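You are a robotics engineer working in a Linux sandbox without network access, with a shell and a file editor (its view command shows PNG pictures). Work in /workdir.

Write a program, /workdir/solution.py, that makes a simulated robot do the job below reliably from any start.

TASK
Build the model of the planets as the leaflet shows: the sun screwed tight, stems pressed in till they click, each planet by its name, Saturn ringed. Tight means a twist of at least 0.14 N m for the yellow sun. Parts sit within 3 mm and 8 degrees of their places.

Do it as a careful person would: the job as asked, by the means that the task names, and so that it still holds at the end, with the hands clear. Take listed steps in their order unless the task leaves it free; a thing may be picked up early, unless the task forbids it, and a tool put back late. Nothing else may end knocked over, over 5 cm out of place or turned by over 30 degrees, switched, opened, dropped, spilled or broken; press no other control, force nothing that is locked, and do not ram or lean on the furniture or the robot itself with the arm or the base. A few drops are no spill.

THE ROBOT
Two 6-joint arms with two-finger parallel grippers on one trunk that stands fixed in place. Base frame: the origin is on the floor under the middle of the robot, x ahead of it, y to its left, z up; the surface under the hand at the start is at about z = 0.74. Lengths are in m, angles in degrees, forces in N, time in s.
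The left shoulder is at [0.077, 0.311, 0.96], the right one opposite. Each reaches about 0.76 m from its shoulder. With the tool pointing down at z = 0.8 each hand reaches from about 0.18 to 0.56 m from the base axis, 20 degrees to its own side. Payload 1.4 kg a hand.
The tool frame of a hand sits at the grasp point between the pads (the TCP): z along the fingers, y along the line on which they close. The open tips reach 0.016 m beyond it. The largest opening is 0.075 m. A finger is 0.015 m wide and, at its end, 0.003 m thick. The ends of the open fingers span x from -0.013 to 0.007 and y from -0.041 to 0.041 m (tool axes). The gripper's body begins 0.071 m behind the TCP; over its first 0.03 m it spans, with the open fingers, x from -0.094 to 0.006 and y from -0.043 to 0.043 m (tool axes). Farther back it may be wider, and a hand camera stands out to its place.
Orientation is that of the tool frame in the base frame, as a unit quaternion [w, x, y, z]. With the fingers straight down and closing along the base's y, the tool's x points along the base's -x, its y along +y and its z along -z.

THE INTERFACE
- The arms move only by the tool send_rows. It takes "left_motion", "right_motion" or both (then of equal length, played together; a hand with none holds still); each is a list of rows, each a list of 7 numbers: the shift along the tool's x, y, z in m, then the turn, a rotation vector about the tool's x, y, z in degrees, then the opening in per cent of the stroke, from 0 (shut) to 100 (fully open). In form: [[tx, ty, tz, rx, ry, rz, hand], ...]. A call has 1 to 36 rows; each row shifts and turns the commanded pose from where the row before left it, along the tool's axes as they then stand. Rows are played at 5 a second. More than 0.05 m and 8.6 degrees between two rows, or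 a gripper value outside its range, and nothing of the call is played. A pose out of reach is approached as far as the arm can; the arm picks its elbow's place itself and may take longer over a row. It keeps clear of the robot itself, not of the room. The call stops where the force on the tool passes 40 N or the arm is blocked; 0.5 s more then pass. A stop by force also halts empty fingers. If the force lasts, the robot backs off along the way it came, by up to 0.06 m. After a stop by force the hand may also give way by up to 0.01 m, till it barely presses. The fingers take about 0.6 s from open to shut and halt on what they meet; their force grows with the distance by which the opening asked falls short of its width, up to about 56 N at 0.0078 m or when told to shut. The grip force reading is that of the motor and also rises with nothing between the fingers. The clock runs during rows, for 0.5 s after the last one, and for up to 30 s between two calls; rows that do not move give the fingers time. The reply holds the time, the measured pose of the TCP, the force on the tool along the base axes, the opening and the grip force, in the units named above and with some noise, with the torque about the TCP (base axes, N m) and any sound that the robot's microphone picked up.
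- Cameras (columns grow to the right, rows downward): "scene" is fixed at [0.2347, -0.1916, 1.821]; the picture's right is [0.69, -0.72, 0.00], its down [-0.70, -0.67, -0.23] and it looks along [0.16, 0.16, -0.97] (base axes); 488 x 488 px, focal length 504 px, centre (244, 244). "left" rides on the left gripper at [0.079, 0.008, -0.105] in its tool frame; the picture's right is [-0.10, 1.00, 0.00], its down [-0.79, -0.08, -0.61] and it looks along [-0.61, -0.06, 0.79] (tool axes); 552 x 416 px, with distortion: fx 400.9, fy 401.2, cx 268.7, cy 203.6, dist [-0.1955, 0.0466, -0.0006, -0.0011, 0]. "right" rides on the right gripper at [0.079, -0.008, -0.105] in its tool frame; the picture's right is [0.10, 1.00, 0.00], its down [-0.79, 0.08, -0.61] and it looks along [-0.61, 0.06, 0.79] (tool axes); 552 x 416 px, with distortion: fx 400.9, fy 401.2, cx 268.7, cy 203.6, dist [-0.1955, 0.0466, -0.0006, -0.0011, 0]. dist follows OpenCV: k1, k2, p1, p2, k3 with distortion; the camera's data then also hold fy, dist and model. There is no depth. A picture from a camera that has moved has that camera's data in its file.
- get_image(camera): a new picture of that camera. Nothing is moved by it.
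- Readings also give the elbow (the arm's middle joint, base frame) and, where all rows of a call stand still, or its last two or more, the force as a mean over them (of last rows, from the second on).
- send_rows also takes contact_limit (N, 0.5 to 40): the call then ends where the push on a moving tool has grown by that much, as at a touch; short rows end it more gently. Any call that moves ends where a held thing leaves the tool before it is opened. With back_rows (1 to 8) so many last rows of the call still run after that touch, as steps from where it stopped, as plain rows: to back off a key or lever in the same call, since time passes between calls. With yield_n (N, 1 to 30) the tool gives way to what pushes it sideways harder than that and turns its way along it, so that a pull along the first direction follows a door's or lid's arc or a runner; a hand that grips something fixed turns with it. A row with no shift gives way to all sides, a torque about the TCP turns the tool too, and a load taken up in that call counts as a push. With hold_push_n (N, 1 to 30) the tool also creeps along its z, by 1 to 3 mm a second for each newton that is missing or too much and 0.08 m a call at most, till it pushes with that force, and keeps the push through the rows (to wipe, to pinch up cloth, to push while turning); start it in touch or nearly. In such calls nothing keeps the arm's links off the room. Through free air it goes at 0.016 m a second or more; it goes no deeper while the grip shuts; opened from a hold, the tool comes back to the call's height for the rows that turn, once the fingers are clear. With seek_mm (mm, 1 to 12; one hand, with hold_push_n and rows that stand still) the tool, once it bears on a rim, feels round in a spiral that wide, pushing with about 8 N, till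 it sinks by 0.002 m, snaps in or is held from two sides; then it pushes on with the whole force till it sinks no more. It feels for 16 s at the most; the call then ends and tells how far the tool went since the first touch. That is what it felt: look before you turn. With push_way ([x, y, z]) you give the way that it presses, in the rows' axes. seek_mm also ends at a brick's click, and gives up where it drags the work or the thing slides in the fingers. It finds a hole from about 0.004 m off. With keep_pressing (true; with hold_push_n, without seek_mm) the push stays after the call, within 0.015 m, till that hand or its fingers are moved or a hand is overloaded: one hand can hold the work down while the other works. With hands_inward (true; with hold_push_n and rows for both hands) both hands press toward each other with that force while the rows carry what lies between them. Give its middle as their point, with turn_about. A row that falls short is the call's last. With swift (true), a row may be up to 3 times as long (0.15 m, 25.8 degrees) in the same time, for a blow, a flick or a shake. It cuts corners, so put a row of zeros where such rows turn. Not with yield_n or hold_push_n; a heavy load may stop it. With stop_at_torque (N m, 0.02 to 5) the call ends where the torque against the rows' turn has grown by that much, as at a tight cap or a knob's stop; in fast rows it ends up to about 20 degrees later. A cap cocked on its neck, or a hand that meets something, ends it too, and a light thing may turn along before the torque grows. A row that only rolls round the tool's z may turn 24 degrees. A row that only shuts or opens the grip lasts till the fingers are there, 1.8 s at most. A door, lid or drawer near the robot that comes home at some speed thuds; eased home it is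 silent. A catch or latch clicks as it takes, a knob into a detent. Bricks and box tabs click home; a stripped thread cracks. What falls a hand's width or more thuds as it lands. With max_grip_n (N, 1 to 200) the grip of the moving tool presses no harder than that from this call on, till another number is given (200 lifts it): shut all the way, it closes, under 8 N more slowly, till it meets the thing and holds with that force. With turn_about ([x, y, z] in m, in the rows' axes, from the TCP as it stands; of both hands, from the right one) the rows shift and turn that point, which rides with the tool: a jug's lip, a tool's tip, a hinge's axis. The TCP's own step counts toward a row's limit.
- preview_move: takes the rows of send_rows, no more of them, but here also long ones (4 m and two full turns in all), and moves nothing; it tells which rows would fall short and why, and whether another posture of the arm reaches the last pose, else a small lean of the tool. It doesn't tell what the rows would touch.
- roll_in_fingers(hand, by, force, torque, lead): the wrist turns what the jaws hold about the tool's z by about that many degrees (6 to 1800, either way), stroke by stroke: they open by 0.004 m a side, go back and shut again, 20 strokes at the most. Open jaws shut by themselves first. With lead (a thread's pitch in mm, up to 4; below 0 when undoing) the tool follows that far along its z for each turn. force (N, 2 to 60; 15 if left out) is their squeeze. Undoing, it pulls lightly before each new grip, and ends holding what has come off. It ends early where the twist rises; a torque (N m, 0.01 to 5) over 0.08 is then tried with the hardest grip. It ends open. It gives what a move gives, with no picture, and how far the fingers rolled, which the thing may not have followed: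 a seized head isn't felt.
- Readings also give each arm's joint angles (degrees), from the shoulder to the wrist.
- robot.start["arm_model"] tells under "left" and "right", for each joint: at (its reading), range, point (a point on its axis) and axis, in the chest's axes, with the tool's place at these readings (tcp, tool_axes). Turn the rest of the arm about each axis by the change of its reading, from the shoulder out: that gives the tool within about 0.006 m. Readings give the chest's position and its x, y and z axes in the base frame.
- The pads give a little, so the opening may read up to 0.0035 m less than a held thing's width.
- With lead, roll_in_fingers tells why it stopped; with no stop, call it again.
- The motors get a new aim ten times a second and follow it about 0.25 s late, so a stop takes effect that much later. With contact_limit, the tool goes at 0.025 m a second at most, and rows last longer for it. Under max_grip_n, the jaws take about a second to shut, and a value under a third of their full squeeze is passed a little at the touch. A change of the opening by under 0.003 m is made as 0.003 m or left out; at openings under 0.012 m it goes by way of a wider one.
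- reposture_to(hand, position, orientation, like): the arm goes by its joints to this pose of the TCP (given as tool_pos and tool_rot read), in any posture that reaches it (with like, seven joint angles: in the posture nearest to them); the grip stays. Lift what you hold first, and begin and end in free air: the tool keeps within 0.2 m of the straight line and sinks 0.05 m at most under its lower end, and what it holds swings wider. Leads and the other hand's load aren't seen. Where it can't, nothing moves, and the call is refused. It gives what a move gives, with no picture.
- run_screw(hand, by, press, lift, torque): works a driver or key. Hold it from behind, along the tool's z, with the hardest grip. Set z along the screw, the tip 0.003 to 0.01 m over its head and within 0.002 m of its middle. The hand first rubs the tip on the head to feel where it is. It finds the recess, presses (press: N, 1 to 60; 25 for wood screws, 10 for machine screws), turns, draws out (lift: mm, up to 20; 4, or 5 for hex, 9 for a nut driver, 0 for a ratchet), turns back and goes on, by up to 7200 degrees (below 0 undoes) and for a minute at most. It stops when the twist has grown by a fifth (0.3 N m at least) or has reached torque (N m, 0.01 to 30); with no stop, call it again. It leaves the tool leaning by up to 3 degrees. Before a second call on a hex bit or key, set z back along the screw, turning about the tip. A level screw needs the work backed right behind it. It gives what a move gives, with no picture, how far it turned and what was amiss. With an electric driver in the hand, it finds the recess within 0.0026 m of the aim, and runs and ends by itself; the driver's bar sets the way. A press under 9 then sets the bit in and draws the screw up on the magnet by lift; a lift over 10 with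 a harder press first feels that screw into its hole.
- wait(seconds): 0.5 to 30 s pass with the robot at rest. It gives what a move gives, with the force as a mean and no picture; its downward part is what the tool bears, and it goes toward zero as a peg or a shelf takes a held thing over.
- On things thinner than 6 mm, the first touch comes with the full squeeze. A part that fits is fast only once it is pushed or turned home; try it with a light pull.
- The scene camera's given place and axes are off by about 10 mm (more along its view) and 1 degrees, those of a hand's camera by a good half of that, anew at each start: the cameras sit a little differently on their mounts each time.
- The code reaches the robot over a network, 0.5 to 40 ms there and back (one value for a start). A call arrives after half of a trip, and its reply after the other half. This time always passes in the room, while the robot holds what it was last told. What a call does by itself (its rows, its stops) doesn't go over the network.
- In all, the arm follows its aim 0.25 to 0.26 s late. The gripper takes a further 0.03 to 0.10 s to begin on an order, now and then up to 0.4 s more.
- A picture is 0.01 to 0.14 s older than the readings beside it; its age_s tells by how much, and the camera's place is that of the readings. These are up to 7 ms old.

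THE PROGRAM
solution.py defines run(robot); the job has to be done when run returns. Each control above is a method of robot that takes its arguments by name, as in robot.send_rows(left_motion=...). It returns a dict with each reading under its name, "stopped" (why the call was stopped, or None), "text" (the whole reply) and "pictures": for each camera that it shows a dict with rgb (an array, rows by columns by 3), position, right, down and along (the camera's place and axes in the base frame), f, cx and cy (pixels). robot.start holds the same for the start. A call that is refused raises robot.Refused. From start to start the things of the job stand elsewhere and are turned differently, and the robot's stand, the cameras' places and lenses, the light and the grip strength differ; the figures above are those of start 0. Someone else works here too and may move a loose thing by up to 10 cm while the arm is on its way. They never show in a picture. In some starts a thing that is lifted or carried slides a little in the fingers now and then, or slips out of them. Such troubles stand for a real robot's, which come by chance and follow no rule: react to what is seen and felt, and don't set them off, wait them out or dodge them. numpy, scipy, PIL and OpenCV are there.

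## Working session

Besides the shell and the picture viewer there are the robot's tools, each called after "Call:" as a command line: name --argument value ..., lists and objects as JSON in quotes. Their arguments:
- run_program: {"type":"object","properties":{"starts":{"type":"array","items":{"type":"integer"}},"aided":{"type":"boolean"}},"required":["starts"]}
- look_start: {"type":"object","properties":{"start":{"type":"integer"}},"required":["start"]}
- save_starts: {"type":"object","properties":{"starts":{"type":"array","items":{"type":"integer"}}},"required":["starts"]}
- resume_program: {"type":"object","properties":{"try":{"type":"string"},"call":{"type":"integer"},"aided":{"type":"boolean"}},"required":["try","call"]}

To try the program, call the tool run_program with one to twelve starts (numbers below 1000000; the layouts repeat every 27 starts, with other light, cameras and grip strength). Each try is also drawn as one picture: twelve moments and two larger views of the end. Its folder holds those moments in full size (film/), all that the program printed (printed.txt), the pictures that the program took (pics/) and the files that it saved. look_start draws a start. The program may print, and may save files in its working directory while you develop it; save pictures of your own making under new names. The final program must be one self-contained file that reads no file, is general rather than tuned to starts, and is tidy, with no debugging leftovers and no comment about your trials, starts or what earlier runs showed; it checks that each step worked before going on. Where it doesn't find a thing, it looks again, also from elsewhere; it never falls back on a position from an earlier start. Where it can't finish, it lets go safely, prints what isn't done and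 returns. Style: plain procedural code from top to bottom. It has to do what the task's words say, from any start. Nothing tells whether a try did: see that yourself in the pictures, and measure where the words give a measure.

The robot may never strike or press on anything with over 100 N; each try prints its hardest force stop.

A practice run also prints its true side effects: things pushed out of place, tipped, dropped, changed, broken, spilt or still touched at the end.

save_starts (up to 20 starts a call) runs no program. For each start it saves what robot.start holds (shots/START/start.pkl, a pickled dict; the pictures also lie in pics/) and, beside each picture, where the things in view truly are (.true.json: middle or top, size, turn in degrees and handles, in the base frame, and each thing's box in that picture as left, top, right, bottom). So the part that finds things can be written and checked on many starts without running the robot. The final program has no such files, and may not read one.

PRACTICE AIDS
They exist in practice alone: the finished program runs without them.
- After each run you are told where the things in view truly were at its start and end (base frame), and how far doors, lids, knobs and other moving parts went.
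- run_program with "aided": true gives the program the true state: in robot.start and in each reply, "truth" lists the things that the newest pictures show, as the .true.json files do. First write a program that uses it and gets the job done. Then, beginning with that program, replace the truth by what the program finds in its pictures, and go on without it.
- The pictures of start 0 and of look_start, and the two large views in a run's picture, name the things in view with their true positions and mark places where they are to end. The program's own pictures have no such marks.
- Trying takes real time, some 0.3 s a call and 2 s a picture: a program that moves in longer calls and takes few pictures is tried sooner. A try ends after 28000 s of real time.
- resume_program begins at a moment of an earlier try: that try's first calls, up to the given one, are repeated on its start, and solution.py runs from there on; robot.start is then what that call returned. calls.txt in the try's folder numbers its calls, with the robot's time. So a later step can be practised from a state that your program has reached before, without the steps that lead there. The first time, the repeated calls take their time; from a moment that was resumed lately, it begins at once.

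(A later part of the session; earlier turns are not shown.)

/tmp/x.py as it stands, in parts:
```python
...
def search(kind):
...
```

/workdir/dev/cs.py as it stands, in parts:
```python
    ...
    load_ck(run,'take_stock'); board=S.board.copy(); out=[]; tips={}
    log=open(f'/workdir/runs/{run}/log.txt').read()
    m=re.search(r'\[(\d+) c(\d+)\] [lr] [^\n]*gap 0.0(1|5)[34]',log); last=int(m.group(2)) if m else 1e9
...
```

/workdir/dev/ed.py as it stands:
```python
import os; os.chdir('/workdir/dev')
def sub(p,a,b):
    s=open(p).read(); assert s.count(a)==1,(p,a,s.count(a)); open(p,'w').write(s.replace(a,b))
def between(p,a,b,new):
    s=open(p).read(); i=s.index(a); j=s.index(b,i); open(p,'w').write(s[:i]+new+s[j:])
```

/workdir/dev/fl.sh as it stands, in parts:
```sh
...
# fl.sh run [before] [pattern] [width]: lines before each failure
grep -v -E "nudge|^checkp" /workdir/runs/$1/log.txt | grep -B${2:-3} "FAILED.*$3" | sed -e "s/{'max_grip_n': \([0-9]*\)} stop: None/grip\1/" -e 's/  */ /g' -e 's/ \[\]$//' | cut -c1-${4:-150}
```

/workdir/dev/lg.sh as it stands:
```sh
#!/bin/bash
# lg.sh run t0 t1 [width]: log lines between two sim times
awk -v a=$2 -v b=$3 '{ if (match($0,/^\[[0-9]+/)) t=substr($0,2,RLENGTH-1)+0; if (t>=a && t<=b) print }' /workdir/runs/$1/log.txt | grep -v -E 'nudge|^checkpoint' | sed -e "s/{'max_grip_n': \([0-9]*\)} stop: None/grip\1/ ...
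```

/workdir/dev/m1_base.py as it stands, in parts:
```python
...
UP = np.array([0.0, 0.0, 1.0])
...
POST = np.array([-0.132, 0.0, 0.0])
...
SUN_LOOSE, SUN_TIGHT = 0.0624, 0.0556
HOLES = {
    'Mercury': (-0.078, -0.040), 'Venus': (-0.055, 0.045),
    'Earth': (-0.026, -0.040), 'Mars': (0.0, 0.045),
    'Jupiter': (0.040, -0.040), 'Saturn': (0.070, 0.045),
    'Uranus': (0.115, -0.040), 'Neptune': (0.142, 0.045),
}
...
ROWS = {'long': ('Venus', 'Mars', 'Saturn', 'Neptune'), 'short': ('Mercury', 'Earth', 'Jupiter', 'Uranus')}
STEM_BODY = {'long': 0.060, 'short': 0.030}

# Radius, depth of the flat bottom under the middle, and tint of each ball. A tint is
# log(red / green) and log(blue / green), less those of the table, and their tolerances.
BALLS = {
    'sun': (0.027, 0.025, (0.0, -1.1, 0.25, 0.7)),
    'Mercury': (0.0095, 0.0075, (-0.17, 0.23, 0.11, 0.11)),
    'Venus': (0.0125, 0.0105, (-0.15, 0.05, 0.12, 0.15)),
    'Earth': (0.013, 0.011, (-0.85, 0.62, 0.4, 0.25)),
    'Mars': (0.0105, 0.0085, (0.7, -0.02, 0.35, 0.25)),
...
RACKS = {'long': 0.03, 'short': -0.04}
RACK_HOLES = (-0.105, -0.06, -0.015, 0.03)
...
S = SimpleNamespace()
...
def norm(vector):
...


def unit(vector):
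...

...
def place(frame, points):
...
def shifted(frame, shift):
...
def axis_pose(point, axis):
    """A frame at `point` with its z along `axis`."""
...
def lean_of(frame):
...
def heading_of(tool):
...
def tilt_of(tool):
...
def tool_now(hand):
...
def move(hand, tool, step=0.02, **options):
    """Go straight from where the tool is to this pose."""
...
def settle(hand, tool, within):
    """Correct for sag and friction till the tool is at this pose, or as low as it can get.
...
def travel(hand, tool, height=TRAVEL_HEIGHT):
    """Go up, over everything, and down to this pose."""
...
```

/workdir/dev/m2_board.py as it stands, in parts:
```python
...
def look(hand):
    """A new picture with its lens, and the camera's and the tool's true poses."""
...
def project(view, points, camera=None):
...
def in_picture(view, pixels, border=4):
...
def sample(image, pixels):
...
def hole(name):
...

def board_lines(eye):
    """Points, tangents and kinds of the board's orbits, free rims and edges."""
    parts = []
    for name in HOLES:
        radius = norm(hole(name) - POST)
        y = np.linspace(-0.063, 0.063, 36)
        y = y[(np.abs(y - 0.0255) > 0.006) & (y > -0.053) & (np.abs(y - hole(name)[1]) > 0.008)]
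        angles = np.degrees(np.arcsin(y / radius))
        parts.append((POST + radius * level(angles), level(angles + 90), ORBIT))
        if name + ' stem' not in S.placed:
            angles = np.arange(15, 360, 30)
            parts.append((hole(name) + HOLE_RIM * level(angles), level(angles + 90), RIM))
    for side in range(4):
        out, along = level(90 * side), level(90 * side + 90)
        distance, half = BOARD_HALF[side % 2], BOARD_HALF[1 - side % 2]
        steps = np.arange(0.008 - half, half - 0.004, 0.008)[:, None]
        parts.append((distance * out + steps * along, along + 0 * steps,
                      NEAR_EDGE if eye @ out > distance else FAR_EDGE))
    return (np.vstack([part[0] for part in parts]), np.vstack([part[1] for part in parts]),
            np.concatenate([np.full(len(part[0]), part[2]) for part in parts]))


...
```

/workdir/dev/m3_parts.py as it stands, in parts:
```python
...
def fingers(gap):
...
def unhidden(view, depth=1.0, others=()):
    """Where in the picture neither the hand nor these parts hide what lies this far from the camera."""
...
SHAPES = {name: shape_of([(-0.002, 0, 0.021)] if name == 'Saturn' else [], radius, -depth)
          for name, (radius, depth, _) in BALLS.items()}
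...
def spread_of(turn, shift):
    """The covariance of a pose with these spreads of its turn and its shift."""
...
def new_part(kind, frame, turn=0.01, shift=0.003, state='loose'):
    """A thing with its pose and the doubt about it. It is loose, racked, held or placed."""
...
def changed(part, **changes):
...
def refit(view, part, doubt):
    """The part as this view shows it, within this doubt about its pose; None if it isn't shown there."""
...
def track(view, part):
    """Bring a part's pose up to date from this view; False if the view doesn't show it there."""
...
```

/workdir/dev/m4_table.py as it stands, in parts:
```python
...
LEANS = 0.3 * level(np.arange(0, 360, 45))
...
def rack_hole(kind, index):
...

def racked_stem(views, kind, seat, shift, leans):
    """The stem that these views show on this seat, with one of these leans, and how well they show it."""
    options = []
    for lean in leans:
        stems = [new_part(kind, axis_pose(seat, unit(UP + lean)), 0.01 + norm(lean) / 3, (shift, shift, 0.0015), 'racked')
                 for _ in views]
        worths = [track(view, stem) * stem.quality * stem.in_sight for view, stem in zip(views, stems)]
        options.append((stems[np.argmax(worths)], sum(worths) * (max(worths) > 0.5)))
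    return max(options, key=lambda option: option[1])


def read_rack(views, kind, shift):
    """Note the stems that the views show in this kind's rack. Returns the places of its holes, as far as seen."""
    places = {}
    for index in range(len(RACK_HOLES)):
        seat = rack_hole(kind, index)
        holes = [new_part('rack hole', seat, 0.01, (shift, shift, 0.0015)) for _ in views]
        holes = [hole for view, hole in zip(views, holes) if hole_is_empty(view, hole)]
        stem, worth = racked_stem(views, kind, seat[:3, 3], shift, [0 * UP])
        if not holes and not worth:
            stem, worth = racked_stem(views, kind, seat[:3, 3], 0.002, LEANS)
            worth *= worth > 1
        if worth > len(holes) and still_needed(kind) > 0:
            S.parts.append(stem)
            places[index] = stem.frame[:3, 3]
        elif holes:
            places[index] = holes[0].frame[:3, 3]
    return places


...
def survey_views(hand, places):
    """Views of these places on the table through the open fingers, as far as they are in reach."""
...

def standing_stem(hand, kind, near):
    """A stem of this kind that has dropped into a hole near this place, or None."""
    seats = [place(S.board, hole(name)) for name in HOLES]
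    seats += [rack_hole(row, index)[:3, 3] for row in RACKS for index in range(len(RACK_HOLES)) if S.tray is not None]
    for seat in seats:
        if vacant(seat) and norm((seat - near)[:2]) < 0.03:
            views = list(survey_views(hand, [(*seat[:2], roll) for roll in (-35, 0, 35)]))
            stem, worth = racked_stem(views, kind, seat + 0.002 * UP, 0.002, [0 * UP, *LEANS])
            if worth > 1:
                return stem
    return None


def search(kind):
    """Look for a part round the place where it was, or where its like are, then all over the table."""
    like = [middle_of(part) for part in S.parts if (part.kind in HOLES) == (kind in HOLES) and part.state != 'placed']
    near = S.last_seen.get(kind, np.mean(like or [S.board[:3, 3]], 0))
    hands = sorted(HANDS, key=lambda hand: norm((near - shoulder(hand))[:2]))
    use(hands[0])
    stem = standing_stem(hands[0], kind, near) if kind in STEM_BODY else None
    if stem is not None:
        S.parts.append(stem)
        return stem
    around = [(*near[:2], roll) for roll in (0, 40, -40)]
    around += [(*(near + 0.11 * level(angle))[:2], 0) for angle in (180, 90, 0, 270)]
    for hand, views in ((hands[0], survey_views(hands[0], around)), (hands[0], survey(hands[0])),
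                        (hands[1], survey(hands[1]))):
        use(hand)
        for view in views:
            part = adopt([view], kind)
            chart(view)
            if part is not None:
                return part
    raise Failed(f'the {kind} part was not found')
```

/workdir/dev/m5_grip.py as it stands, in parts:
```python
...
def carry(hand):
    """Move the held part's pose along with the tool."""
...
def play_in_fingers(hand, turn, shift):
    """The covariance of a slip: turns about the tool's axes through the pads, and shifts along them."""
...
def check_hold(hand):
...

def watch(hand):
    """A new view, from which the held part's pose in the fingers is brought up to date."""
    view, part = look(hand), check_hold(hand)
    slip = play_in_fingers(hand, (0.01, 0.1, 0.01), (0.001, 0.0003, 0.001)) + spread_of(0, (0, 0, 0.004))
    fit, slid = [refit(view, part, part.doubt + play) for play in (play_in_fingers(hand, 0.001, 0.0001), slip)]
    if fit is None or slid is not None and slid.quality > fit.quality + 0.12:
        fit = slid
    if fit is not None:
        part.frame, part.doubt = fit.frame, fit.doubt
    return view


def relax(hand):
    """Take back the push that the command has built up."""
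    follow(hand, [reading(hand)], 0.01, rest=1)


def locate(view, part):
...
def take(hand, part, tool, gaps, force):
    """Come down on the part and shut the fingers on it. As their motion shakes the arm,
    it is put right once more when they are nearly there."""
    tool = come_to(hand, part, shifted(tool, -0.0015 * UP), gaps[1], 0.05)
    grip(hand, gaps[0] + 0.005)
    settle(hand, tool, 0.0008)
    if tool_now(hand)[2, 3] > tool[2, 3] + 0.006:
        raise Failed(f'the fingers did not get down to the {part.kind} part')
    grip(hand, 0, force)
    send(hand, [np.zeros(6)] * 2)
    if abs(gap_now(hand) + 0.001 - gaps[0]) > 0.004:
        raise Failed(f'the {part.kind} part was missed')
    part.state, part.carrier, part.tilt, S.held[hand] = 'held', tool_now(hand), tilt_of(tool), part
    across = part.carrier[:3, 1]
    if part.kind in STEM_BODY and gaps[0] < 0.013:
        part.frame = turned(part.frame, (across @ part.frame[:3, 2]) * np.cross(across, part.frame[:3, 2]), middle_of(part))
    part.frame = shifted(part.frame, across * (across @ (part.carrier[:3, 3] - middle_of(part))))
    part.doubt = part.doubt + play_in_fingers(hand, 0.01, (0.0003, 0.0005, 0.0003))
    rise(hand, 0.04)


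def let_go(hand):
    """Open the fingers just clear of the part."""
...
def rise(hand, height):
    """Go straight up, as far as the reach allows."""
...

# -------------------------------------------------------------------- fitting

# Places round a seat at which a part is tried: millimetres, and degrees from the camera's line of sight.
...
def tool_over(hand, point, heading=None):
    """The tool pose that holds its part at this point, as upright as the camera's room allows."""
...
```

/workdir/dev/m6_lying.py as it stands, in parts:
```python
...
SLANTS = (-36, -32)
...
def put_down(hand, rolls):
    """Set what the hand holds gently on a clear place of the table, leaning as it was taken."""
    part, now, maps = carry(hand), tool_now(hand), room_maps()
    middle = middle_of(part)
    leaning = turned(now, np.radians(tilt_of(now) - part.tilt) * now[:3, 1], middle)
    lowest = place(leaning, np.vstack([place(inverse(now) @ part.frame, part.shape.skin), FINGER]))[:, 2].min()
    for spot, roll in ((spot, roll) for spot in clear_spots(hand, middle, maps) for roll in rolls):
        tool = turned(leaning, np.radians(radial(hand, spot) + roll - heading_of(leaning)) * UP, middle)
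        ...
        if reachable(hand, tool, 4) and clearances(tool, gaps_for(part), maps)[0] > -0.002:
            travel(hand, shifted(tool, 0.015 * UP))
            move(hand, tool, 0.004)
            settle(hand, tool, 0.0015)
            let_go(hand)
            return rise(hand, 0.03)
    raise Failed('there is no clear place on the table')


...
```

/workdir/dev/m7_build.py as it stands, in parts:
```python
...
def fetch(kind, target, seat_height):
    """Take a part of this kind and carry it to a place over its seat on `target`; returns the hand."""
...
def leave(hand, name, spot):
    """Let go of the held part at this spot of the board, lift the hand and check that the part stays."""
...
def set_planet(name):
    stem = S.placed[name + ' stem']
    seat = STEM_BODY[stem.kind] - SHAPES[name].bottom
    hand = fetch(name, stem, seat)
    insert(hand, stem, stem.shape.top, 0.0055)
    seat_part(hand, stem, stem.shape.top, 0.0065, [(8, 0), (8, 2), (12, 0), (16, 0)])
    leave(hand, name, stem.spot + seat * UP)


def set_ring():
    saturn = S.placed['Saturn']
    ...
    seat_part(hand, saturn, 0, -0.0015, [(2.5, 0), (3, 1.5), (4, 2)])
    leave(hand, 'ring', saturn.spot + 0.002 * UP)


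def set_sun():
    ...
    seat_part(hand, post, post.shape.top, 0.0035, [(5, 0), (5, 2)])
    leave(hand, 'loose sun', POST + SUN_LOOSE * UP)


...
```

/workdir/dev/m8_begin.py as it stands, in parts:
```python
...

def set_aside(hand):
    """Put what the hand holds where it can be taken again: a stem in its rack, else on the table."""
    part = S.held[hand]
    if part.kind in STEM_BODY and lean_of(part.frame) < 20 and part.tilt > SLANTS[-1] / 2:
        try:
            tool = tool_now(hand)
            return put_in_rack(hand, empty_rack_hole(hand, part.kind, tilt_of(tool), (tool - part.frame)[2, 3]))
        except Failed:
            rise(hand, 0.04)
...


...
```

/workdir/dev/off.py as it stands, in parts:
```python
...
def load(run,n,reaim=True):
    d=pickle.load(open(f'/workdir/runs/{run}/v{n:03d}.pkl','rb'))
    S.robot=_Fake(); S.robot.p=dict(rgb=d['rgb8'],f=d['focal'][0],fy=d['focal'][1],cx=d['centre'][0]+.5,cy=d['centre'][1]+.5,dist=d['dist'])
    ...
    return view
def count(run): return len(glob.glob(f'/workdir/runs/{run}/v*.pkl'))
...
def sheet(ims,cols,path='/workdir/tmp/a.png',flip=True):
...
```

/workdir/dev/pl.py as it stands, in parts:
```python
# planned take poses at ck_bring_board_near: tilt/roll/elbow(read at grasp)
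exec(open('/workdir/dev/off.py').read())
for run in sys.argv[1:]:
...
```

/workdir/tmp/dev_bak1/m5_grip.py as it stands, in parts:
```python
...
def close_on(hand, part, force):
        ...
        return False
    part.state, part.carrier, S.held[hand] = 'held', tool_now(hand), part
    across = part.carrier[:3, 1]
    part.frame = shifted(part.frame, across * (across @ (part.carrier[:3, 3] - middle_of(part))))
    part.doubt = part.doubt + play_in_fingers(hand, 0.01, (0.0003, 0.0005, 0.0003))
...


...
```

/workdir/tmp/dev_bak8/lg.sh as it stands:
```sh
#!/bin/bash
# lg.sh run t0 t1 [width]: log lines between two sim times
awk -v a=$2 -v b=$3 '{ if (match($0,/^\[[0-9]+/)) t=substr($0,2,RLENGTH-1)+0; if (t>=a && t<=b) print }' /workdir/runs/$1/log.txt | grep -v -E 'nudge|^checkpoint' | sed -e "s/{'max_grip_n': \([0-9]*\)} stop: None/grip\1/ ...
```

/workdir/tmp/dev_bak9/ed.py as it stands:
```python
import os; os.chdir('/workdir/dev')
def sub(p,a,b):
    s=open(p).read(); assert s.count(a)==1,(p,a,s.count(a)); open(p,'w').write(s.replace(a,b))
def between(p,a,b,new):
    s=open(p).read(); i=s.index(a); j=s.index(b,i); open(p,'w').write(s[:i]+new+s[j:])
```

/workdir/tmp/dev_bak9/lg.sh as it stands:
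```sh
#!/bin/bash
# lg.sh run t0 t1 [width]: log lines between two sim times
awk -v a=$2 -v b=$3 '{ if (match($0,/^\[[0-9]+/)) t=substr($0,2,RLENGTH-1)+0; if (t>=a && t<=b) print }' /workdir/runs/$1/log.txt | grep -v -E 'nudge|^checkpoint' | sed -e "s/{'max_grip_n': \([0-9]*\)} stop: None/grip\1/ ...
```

View /workdir/tmp/a.png

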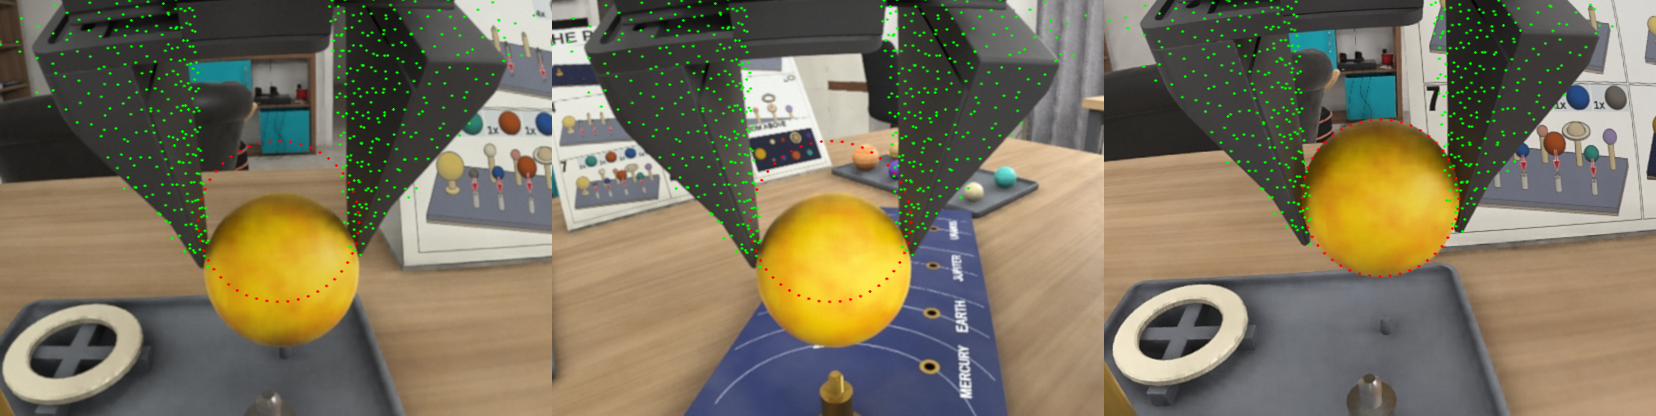

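```bash
cd /workdir; cat > /tmp/t4.py <<'E'
exec(open('/workdir/dev/off.py').read())
import re,random,collections
random.seed(1)
def cands(view,hand,part):
    slip = play_in_fingers(hand, (0.01, 0.1, 0.01), (0.001, 0.0003, 0.001)) + spread_of(0, (0, 0, 0.004))
    fit=refit(view, part, part.doubt + play_in_fingers(hand, 0.001, 0.0001)); q0=part.quality
    sl=[refit(view, changed(part,frame=shifted(part.frame,-drop*UP)), part.doubt + slip) for drop in (0,0.006,0.012,0.018)]
    return fit,q0,sl
R=[]
for run in ('054_start185','054_start187','052_start183','052_start179','052_start184','049_start165','049_start170'):
    L=open(f'/workdir/runs/{run}/log.txt').read().split('\n'); ns=[]; k=9
    for l in L:
        if 'TOOK' in l or "'max_grip_n'" in l: k=0
        m=re.search(r' v(\d+) (\w+)/held',l)
        if m:
            if k in (0,2) or random.random()<0.15: ns.append((int(m[1]),k))
            k+=1
    for n,k in ns:
        d=pickle.load(open(f'/workdir/runs/{run}/v{n:03d}.pkl','rb')); vars(S).update(d['extra']); S.board=d['board']
        v=load(run,n,False); h=v.hand; p=carry(h); f0=p.frame
        out=[]
        for up in (0,random.uniform(0.006,0.018)):
            p.frame=shifted(f0,up*UP); fit,q0,sl=cands(v,h,p)
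            out.append((up,fit and fit.quality,[(s.quality,(s.frame-f0)[:3,3]) if s else None for s in sl]))
        R.append((run,n,k,p.kind,out))
pickle.dump(R,open('/tmp/R.pkl','wb')); print(len(R))
E
time python3 /tmp/t4.py; cat > /tmp/t5.py <<'E'
import pickle,numpy as np,collections
np.set_printoptions(precision=1,suppress=True)
R=pickle.load(open('/tmp/R.pkl','rb'))
ok=collections.Counter(); tot=collections.Counter()
for run,n,k,kind,out in R:
    g=kind if kind in('long','short','ring','sun') else 'ball'
    for up,q,sl in out:
        best=(q or 0,np.array([0,0,up])) if q else None
        for i,s in enumerate(sl):
            pass
        near=sl[0]
        if best is None or near and near[0]>best[0]+.12: best=near
        far=max(filter(None,sl[1:]),key=lambda s:s[0],default=None)
        old=best
        if far and far[0]>(best[0] if best else 0.39)+.12: best=far
        if up==0:
            if best is not old and np.linalg.norm(best[1])>0.002: print('jump',run,n,k,kind,old and round(old[0],2),round(best[0],2),best[1]*1e3)
        elif k<3:
            tot[g]+=1; good=best is not None and np.linalg.norm(best[1])<0.0035; ok[g]+=good
            if not good and tot[g]-ok[g]<5: print('miss',run,n,k,kind,round(up*1e3),q and round(q,2),[s and (round(float(s[0]),2),round(s[1][2]*1e3)) for s in sl])
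print(ok,tot)
E
python3 /tmp/t5.py
```

```text
400
miss 054_start185 127 0 short 17 None [(0.62, 17), None, (0.67, 0), (0.67, 0)]
miss 054_start185 164 0 short 8 0.42 [None, (0.44, 0), (0.43, -5), (0.51, -12)]
miss 054_start187 261 0 Mercury 13 None [None, (0.75, 3), (0.75, 3), (0.75, 3)]
miss 054_start187 285 0 Jupiter 9 None [(0.94, 4), (0.92, 4), (0.93, 4), None]
miss 052_start183 211 0 Saturn 15 None [None, (0.85, 5), (0.85, 5), (0.85, 5)]
Counter({'ball': np.int64(119), 'short': np.int64(71), 'long': np.int64(59), 'sun': np.int64(17), 'ring': np.int64(16)}) Counter({'ball': 122, 'short': 73, 'long': 59, 'sun': 17, 'ring': 16})
real	3m29.330s
user	3m27.045s
sys	0m0.456s
```

```bash
cd /workdir/dev; cat > /tmp/e3.py <<'E'
exec(open('/workdir/dev/ed.py').read())
between('m5_grip.py','def watch(hand)','def relax','''def watch(hand):
    """A new view, from which the held part's pose is brought up to date; it may have slid down in the fingers."""
    view, part = look(hand), check_hold(hand)
    fit = refit(view, part, part.doubt + play_in_fingers(hand, 0.001, 0.0001))
    best = 0 if fit is None else fit.quality + 0.12
    slip = play_in_fingers(hand, (0.01, 0.1, 0.01), (0.001, 0.0003, 0.001)) + spread_of(0, (0, 0, 0.004))
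    for drop in (0, 0.006, 0.012, 0.018):
        if best < 1 - 4 * drop:
            slid = refit(view, changed(part, frame=shifted(part.frame, -drop * UP)), part.doubt + slip)
            if slid is not None and slid.quality - 4 * drop > best:
                fit, best = slid, slid.quality - 4 * drop
    if fit is not None:
        part.frame, part.doubt = fit.frame, fit.doubt
    return view


''')
E
python3 /tmp/e3.py; cd /workdir; cat > /tmp/t6.py <<'E'
exec(open('/workdir/dev/off.py').read())
NAMES={'grey':'Mercury','cream':'Venus','blue':'Earth','red':'Mars','orange':'Jupiter','beige':'Saturn','teal':'Uranus','purple':'Neptune','yellow':'sun'}
ims=[]
for run in ('054_start190','054_start195','054_start192','054_start186'):
    cnt={}
    for n in range(1,count(run)+1):
        d=pickle.load(open(f'/workdir/runs/{run}/v{n:03d}.pkl','rb'))
        for t in d['truth'] or []:
            k=NAMES.get(t['name'].split()[0]) if isinstance(t,dict) and 'centre' in t else None
            if k and t.get('tilt',0)>35 and t['centre'][2]<0.79 and cnt.get(k,0)<4:
                vars(S).update(d['extra']); v=load(run,n,False); c=np.array(t['centre']); px=project(v,c)
                if in_picture(v,px,30) and sample(unhidden(v),px[None])[0]>0 and norm(c-v.camera[:3,3])<0.36:
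                    cnt[k]=cnt.get(k,0)+1; r=int(BALLS[k][0]*400/norm(c-v.camera[:3,3]))+24
                    im=cv2.resize(cv2.getRectSubPix(d['rgb8'][...,::-1].copy(),(2*r,2*r),tuple(map(float,px))),(200,200),interpolation=cv2.INTER_CUBIC)[::-1,::-1].copy()
                    cv2.putText(im,f"{run[-3:]} {n} {t['tilt']}",(3,14),0,0.45,(0,0,255),1); ims.append(im)
sheet(ims,6,flip=False); print(len(ims))
E
python3 /tmp/t6.py
```

```text
12
```

View /workdir/tmp/a.png

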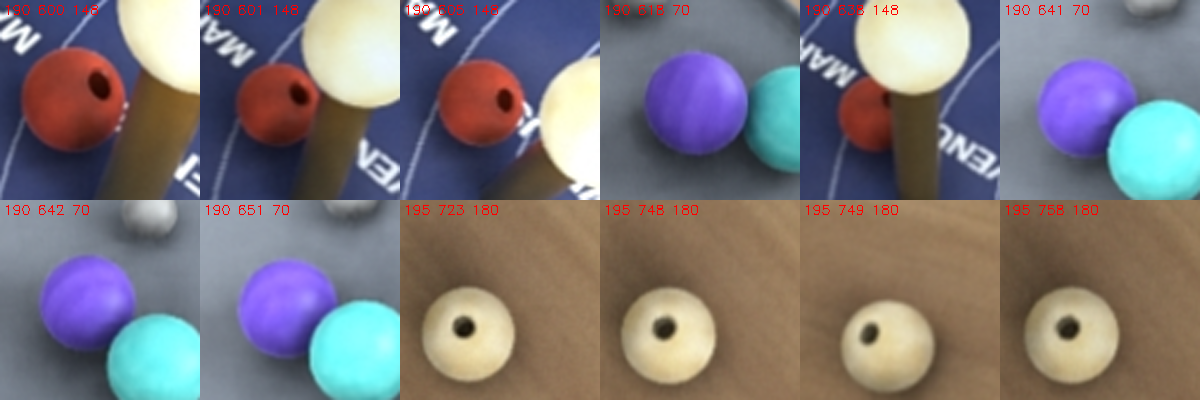

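```bash
cd /workdir/dev; cat > /tmp/e4.py <<'E'
exec(open('/workdir/dev/ed.py').read())
s=open('m4_table.py').read().replace('racked_stem(','seated_part('); open('m4_table.py','w').write(s)
between('m4_table.py','def seated_part','def read_rack','''def seated_part(views, kind, seat, shift, leans):
    """The part that these views show on this seat, with one of these leans, and how well they show it."""
    options = []
    for lean in leans:
        frame, turn = axis_pose(seat, unit(UP + lean)), 0.01 + norm(lean) / 3
        parts = [new_part(kind, frame, turn, (shift, shift, 0.0015), 'racked') for _ in views]
        worths = [track(view, part) * part.quality * part.in_sight for view, part in zip(views, parts)]
        options.append((parts[np.argmax(worths)], sum(worths) * (max(worths) > 0.5)))
    return max(options, key=lambda option: option[1])


''')
between('m4_table.py','def standing_stem','def search','''def find_seated(hand, kind, near):
    """A part of this kind that has dropped onto a seat near this place, or None."""
    if kind in STEM_BODY:
        seats = [rack_hole(row, index)[:3, 3] for row in RACKS for index in range(len(RACK_HOLES)) if S.tray is not None]
        seats, leans = filter(vacant, seats + [place(S.board, hole(name)) for name in HOLES]), [0 * UP, *LEANS]
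    else:
        seats, leans = [place(S.board, spot_of(kind))], [0 * UP]
    for seat in seats:
        if norm((seat - near)[:2]) < 0.03:
            views = list(survey_views(hand, [(*seat[:2], roll) for roll in (-35, 0, 35)]))
            part, worth = seated_part(views, kind, seat + 0.002 * UP, 0.002, leans)
            if worth > 1:
                return part
    return None


''')
sub('m4_table.py','''    stem = standing_stem(hands[0], kind, near) if kind in STEM_BODY else None
    if stem is not None:
        S.parts.append(stem)
        return stem
''','''    part = find_seated(hands[0], kind, near)
    if part is not None:
        S.parts.append(part)
        return part
''')
sub('m2_board.py','''def board_lines(eye):''','''def spot_of(kind):
    """Where in the board's frame the middle of this ball, or of the ring, is to be put."""
    if kind == 'sun':
        return POST + SUN_LOOSE * UP
    if kind == 'ring':
        return spot_of('Saturn') + 0.002 * UP
    return hole(kind) + (STEM_BODY['long' if kind in ROWS['long'] else 'short'] + BALLS[kind][1]) * UP


def board_lines(eye):''')
sub('m7_build.py','''    seat = STEM_BODY[stem.kind] - SHAPES[name].bottom
    hand = fetch(name, stem, seat)''','''    hand = fetch(name, stem, spot_of(name)[2])''')
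sub('m7_build.py','leave(hand, name, stem.spot + seat * UP)','leave(hand, name, spot_of(name))')
sub('m7_build.py',"leave(hand, 'ring', saturn.spot + 0.002 * UP)","leave(hand, 'ring', spot_of('ring'))")
sub('m7_build.py',"leave(hand, 'loose sun', POST + SUN_LOOSE * UP)","leave(hand, 'loose sun', spot_of('sun'))")
sub('m5_grip.py','''    part.state, part.carrier, part.tilt, S.held[hand] = 'held', tool_now(hand), tilt_of(tool), part
''','''    part.state, part.carrier, S.held[hand] = 'held', tool_now(hand), part
    part.taken_at, part.taken_with = part.frame[:3, 3], tool
''')
sub('m6_lying.py','tilt_of(now) - part.tilt','tilt_of(now) - tilt_of(part.taken_with)')
sub('m6_lying.py','''    """Set what the hand holds gently on a clear place of the table, leaning as it was taken."""''','''    """Lay the held stem gently on a clear place of the table, leaning as it was taken."""''')
sub('m6_lying.py','''            travel(hand, shifted(tool, 0.015 * UP))
            move(hand, tool, 0.004)
            settle(hand, tool, 0.0015)
            let_go(hand)
            return rise(hand, 0.03)
''','''            return release_at(hand, tool, [0])
''')
sub('m5_grip.py','''# -------------------------------------------------------------------- fitting
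''','''def release_at(hand, tool, heights):
    """Lower the hand to this pose by way of these heights over it, and leave its part there."""
    travel(hand, shifted(tool, (heights[0] + 0.015) * UP))
    for height in heights:
        move(hand, shifted(tool, height * UP), 0.004)
        settle(hand, shifted(tool, height * UP), 0.0008 if height else 0.0015)
    let_go(hand)
    rise(hand, 0.03)


# -------------------------------------------------------------------- fitting
''')
between('m8_begin.py','def set_aside','        try:','''def set_aside(hand):
    """Put what the hand holds where it can be taken again: a stem in its rack or on the table,
    anything else back where it was."""
    part = S.held[hand]
    if part.kind not in STEM_BODY:
        return release_at(hand, tool_over(hand, part.taken_at, heading_of(part.taken_with)), [0.01, 0])
    if lean_of(part.frame) < 20 and tilt_of(part.taken_with) > SLANTS[-1] / 2:
''')
sub('m1_base.py','''# Radius, depth of the flat bottom under the middle, and tint of each ball. A tint is
# log(red / green) and log(blue / green), less those of the table, and their tolerances.''','''# Radius, height of the middle over what it rests on, and tint of each ball. A tint is
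# log(red / green) and log(blue / green), less those of the table, and their tolerances.''')
E
python3 /tmp/e4.py; sed -i 's/racked_stem/seated_part/' xlib.py; grep -n "\.tilt\b" m*.py; cd ..; dev/lg.sh 054_start192 926 1420 170 | grep -E "FAILED|FOUND|TOOK|DROPP|\] board|long/" | sed 's/  */ /g' | cut -c1-140 | grep -v held | head -40
```

```text
[926 c568] DROPPED long [540.3 301.4 955.2]
[926 c568] FAILED the left arm did not get through: injected travel<travel<bring<fetch<set_stem
[938 c579] FOUND long loose [569.8 335.4 758.5] 87 6 s ('short silver stem', [0.525, 0.33, 0.771], 0)
[954 c587] v185 long/loose FAIL q0.47 s0.83 at[578. 306.5 757. ] d[0. 0. 0.] lean87.2 intool[-13.2 -29.1 41.9]
[954 c587] v186 long/loose ok q0.73 s0.87 at[579. 308.7 759.9] d[-2. 1.8 -2.6] lean91.3 intool[ -4.5 -27.4 34.2]
[954 c587] v187 long/loose ok q0.61 s0.67 at[578.8 310.6 762.4] d[-2. 1.5 -2. ] lean99.4 intool[ 7.9 -21.3 30.1]
[954 c587] v185 long/loose ok q0.61 s1.00 at[562.3 365.8 758.9] d[0. 1.8 1. ] lean82.8 intool[13.7 24.8 30.2]
[954 c587] v186 long/loose ok q0.82 s0.87 at[567.6 367.3 753.8] d[-4.5 0. 6. ] lean80.4 intool[-8.3 32.2 41. ]
[954 c587] v187 long/loose ok q0.78 s0.55 at[571.2 371.5 749.7] d[-3.8 0.4 5.7] lean76.2 intool[-23.7 26.9 54.7]
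[961 c589] v188 long/loose FAIL q0.40 s0.73 at[571.2 371.5 749.7] d[0. 0. 0.] lean76.2 intool[-23.3 -3.9 62.5]
[961 c589] FAILED the long part is not where it was come_to<take<take<take<lay_out
[1085 c649] FOUND Jupiter loose [ 647.8 -206.9 768. ] 0 37 s ('orange planet', [0.652, -0.193, 0.766], 0)
[1085 c649] board [360.8 83.4 761. ] -50.6 parts post[277 185 761] long[361 154 791] long[396 112 791] long[440 58 791] short[486 322 772] s
[1105 c658] v214 long/loose ok q0.86 s1.00 at[564.9 368.8 751.8] d[-2.8 -0. 1.8] lean72.3 intool[-10.6 22.8 76.5]
[1105 c658] v215 long/loose ok q0.85 s0.88 at[564.1 369.9 753. ] d[ 0.6 1. -1.4] lean72.6 intool[-20.4 26.1 78.8]
[1105 c658] v216 long/loose ok q0.78 s0.88 at[564.9 370.5 753.3] d[-1. 0.2 -0.1] lean73.1 intool[-16.8 22. 43.9]
[1105 c658] v214 long/loose ok q0.84 s1.00 at[562.3 311.7 770. ] d[-2. -0.2 0.4] lean107.6 intool[-40.6 -27.3 62.7]
[1105 c658] v215 long/loose ok q0.84 s0.89 at[561.8 312.6 770.7] d[ 0.5 0.9 -0.8] lean107.2 intool[-23. -31.2 61.4]
[1105 c658] v216 long/loose ok q0.71 s0.94 at[562.9 313.1 770.4] d[-1.1 -0.1 0.5] lean106.6 intool[ 8.9 -27.5 22.1]
[1112 c661] v217 long/loose ok q0.69 s0.88 at[558.3 377.3 752.6] d[-6.6 6.8 0.7] lean73.1 intool[-30.8 7.4 69. ]
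[1114 c664] v218 long/loose ok q0.79 s1.00 at[561.2 378.8 751.3] d[-1.6 -2.8 1.2] lean73.2 intool[-26.8 -7.1 37.8]
[1128 c678] TOOK long left tilt0 room23
[1142 c685] FOUND long loose [341.5 424.2 743.5] 95 6 s ('short silver stem', [0.362, 0.298, 0.746], 90)
[1154 c692] v220 long/loose ok q0.66 s1.00 at[353.3 396.5 747.2] d[-0.7 0.1 -1.2] lean89.7 intool[-17.5 -24.9 29.4]
[1154 c692] v221 long/loose ok q0.79 s1.00 at[353.3 396.7 747.5] d[-0.1 0.2 -0.3] lean89.1 intool[ -0.8 -29.8 29.6]
[1154 c692] v222 long/loose ok q0.70 s1.00 at[353.3 397. 747.3] d[-0.3 0.2 0.2] lean89.0 intool[ 12.5 -27. 31.2]
[1154 c692] v220 long/loose ok q0.75 s1.00 at[329.1 451. 746.2] d[ 1.2 -1.2 -5.2] lean89.5 intool[14.4 25.6 30.4]
[1154 c692] v221 long/loose ok q0.89 s1.00 at[328.7 451.4 747.6] d[ 0.1 0.5 -1.4] lean90.1 intool[ 1.9 30.1 29.6]
[1154 c692] v222 long/loose ok q0.78 s1.00 at[328.2 451.5 748.2] d[ 0.2 0.5 -0.6] lean90.2 intool[-14.8 26.5 30.4]
[1163 c694] v223 long/loose ok q0.89 s0.87 at[327.1 451.4 749.2] d[ 2.1 -1.1 -2.3] lean90.3 intool[-16. 0.8 63.2]
[1164 c696] v224 long/loose ok q0.88 s0.83 at[327.4 451. 749.2] d[-0.4 0.1 -0.3] lean90.3 intool[-0.6 1.9 40.2]
[1175 c707] TOOK long left tilt-36 room51
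[1223 c744] v236 long/racked FAIL q0.39 s1.00 at[433.8 398.5 757.3] d[0. 0. 0.] lean0.0 intool[ 22.9 0.9 105.9]
[1223 c744] FAILED the long part is not where it was come_to<take<take<take<fetch
[1232 c753] v237 long/racked FAIL q0.38 s1.00 at[433.8 398.5 757.3] d[0. 0. 0.] lean0.0 intool[ 22.9 0.3 105.8]
[1232 c753] FAILED the long part is not where it was come_to<take<take<take<fetch
[1354 c812] FOUND Jupiter loose [ 650.5 -205.4 767.1] 0 38 s ('orange planet', [0.652, -0.193, 0.766], 0)
[1354 c812] board [361.2 83.2 760.8] -50.6 parts post[277 185 761] long[361 154 791] long[396 112 791] long[440 58 791] short[478 328 772] s
[1369 c819] v263 long/loose FAIL q0.33 s1.00 at[716. 318. 749.4] d[0. 0. 0.] lean93.2 intool[-31.5 27.8 74.8]
[1369 c819] v263 long/loose FAIL q0.34 s1.00 at[658.4 301.4 746. ] d[0. 0. 0.] lean86.8 intool[ -6.8 -24.3 57.9]
```

```bash
cd /workdir; dev/lg.sh 054_start192 1180 1223 190 | sed 's/  */ /g' | cut -c1-150 | tail -22; python3 dev/ov.py 3 1 054_start192:228 233 235 236 263 264
```

```text
[1198 c728] push5/1 off [-8.6 -1.9 -9.2] lean1.9 F [0.3, -0.9, 3.8] T [-0.01, -0.08, 0.0]
[1198 c729] v231 long/held q0.50/0.59 s0.30 d[-0.1 -0.1 -0. ] lean1.9 intool[11.1 0.2 23.4] gap0.0105
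[1198 c729] v231 racks True [434.4 399.3 758.4] d [-6.4 -1.5 -0.4]
[1198 c729] sunk? True [-2.1 -0.5 -8.7] est [433.6 399.1 789.7] true ('short silver stem', [0.47, 0.338, 0.771], 0)
[1198 c729] IN long 17
[1200 c730] push5/0 off [-2.2 -1. -9.3] lean0.2 F [0.4, -1.1, 5.0] T [0.04, 0.02, -0.01]
[1200 c731] v232 long/held q0.45/0.43 s0.31 d[-0.1 -0. 0.1] lean0.2 intool[11. 0.2 23.5] gap0.0105
[1200 c731] v232 racks True [434.2 399.1 758. ] d [-0.3 -0.2 -0.4]
[1204 c732] push5/1.5 off [-1.8 -0.1 -8.8] lean0.4 F [-1.1, -0.7, 4.5] T [0.02, -0.09, -0.02]
[1204 c733] v233 long/held q0.42/0.45 s0.30 d[-0. 0. 0.] lean0.4 intool[11. 0.2 23.5] gap0.0105
[1204 c733] v233 racks True [434.1 399.1 757.8] d [-0. -0. -0.2]
[1208 c734] push7/2 off [-1.9 -0.1 -8.9] lean0.5 F [0.5, -0.3, 5.8] T [-0.01, -0.16, -0.02]
[1208 c735] v234 long/held q0.39!/0.47 s0.31 d[-1.4 -0.2 1.6] lean7.1 intool[ 9.6 -0. 25.2] gap0.0105
[1208 c735] v234 racks True [434.1 399. 757.6] d [-0.1 -0.1 -0.2]
[1212 c736] push9/2 off [ 0.9 0.6 -9.3] lean7.0 F [-0.8, -0.5, 8.2] T [0.03, -0.18, -0.03]
[1212 c737] v235 long/held q0.64/0.64 s0.29 d[-0.6 -0.2 0.7] lean10.0 intool[ 9. -0.2 25.9] gap0.0105
[1212 c737] v235 racks True [433.8 398.5 757.3] d [-0.3 -0.5 -0.4]
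[1215 c738] SEAT long [ 4.1 1. -7.1] ('short silver stem', [0.47, 0.338, 0.771], 0)
[1217 c740] l grip200 F [-1.9, 0.5, 0.0] gap 0.0256 tool [425.8 396.5 783.1] tilt44.6 cmd-read [-2. -0.3 -4.8] ['heard:thud']
[1223 c743] travel l [428.8 397.2 864.7] head15 tilt15 room45
[1223 c744] v236 long/racked FAIL q0.39 s1.00 at[433.8 398.5 757.3] d[0. 0. 0.] lean0.0 intool[ 22.9 0.9 105.9]
[1223 c744] FAILED the long part is not where it was come_to<take<take<take<fetch
```

View /workdir/tmp/a.png

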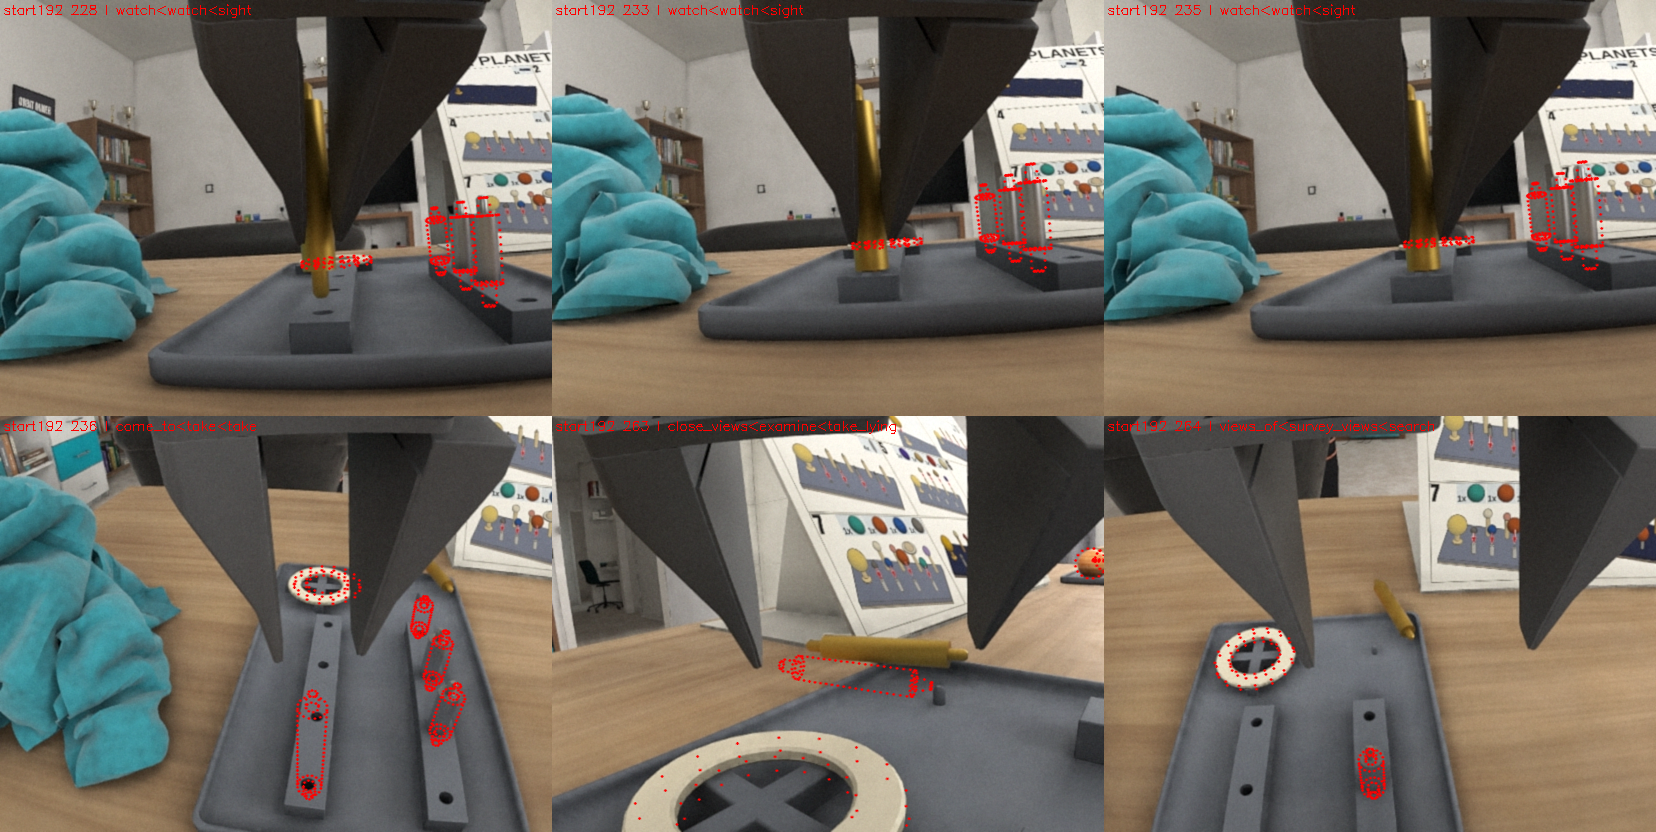

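```bash
cd /workdir; cat > /tmp/t7.py <<'E'
import re,glob
for f in sorted(glob.glob('/workdir/runs/0[45]*/log.txt')):
    if int(f.split('/')[-2][:3])<49: continue
    on=False
    for l in open(f):
        if re.search(r'TOOK \w+ left tilt-3',l): on=True; P=[]; kind=l.split()[3]; pushes=0; t0=int(l[1:].split()[0])
        elif on:
            m=re.search(r'/held q(\S+) .*lean(\S+) intool\[(.*?)\]',l)
            if m: P.append(m[3].split())
            pushes+='push' in l
            if 'SEAT' in l: seat=re.search(r'\[[^\[]*?\] \(',l[8:]+'(')[0]
            if "max_grip" in l:
                on=False; print(f.split('/')[-2],kind,int(l[1:].split()[0])-t0,'s',pushes,'pushes',P[0][::2],P[-1][::2],seat,re.search(r'tilt\S+',l)[0],'THUD' if 'thud' in l else '')
E
python3 /tmp/t7.py
```

```text
049_start163 short 24 s 3 pushes ['11.9', '24.'] ['12.', '23.9'] [ 1. -0.7 -8.6] ( tilt53.5 
049_start165 short 23 s 3 pushes ['13.2', '24.7'] ['13.', '25.2'] [ 0.  0.1 -8.8] ( tilt54.4 
049_start169 short 29 s 3 pushes ['13.2', '24.4'] ['13.3', '24.1'] [ 1.7 1.1 -8.4] ( tilt54.0 
049_start170 short 24 s 3 pushes ['11.4', '21.6'] ['11.4', '21.7'] [ 1.3 -1.4 -8.3] ( tilt57.0 
049_start171 short 21 s 2 pushes ['13.', '24.3'] ['13.1', '24.'] [ 0.6 -0.9 -8.2] ( tilt54.7 
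050_start173 short 27 s 3 pushes ['11.7', '23.7'] ['11.7', '23.6'] [ 1.6 -0.2 -9.4] ( tilt53.8 
050_start176 short 26 s 3 pushes ['10.3', '22.7'] ['10.4', '22.4'] [ 1.1 1.1 -8.3] ( tilt53.6 
050_start177 short 24 s 4 pushes ['11.3', '23.3'] ['11.4', '23.2'] [-0.4 0.6 -9.2] ( tilt54.3 
050_start180 short 20 s 3 pushes ['11.7', '23.4'] ['11.8', '23.3'] [ 0.5 -1. -9.1] ( tilt53.8 
052_start175 long 28 s 3 pushes ['10.2', '23.3'] ['6.4', '27.5'] [ 2.3 1. -8.8] ( tilt38.3 
052_start175 long 51 s 8 pushes ['12.1', '22.3'] ['8.6', '27.6'] [ 9.7 1.3 -9.8] ( tilt46.1 
052_start177 short 127 s 14 pushes ['10.5', '23.1'] ['10.', '23.4'] [-0.  2.5 -9.5] ( tilt49.7 
052_start177 short 27 s 3 pushes ['11.', '23.3'] ['10.9', '23.2'] [ 0.2 -1.1 -9.6] ( tilt54.1 
052_start179 short 24 s 3 pushes ['11.6', '23.6'] ['11.8', '23.3'] [ 0.1 -0.3 -8.9] ( tilt54.2 
052_start181 short 26 s 3 pushes ['11.1', '23.3'] ['11.4', '22.9'] [ 1.8 0.8 -9.5] ( tilt54.2 
052_start183 short 21 s 3 pushes ['10.3', '24.6'] ['10.4', '24.5'] [ 1.9 -2.1 -7.9] ( tilt49.6 
052_start184 short 28 s 3 pushes ['11.6', '23.6'] ['11.6', '23.3'] [ 1.3 0.8 -9.4] ( tilt53.8 
054_start185 short 27 s 3 pushes ['10.2', '22.7'] ['12.6', '22.4'] [ -3.3 -0.7 -11.6] ( tilt58.7 
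054_start186 short 49 s 7 pushes ['10.9', '23.2'] ['11.1', '22.8'] [ 0.7 -0.7 -9.6] ( tilt54.2 
054_start187 short 21 s 3 pushes ['12.7', '22.4'] ['12.9', '22.'] [ 0.3 0. -8.6] ( tilt57.8 
054_start190 long 24 s 3 pushes ['11.9', '23.9'] ['11.2', '24.4'] [ 1.1 0.6 -8.2] ( tilt53.9 
054_start190 short 25 s 3 pushes ['11.4', '23.5'] ['11.5', '23.3'] [ 0.1 -0.4 -9. ] ( tilt53.9 
054_start190 short 24 s 3 pushes ['10.6', '22.9'] ['10.6', '22.9'] [ 0.7 -0.5 -8.5] ( tilt53.6 
054_start192 long 42 s 6 pushes ['11.5', '23.6'] ['9.', '25.9'] [ 4.1 1. -7.1] ( tilt44.6 THUD
054_start192 short 26 s 3 pushes ['11.8', '23.9'] ['11.5', '23.6'] [ 0.4 -0.8 -8.8] ( tilt53.6 
054_start192 short 22 s 3 pushes ['13.', '22.7'] ['13.2', '22.5'] [ 1. -0. -8.1] ( tilt57.6 
054_start192 short 25 s 3 pushes ['13.', '22.7'] ['13.1', '22.7'] [ 0.6 -0.1 -9.2] ( tilt57.7 
054_start195 long 23 s 3 pushes ['11.7', '23.2'] ['11.4', '23.3'] [-1.1 -0.6 -8.9] ( tilt53.4 
```

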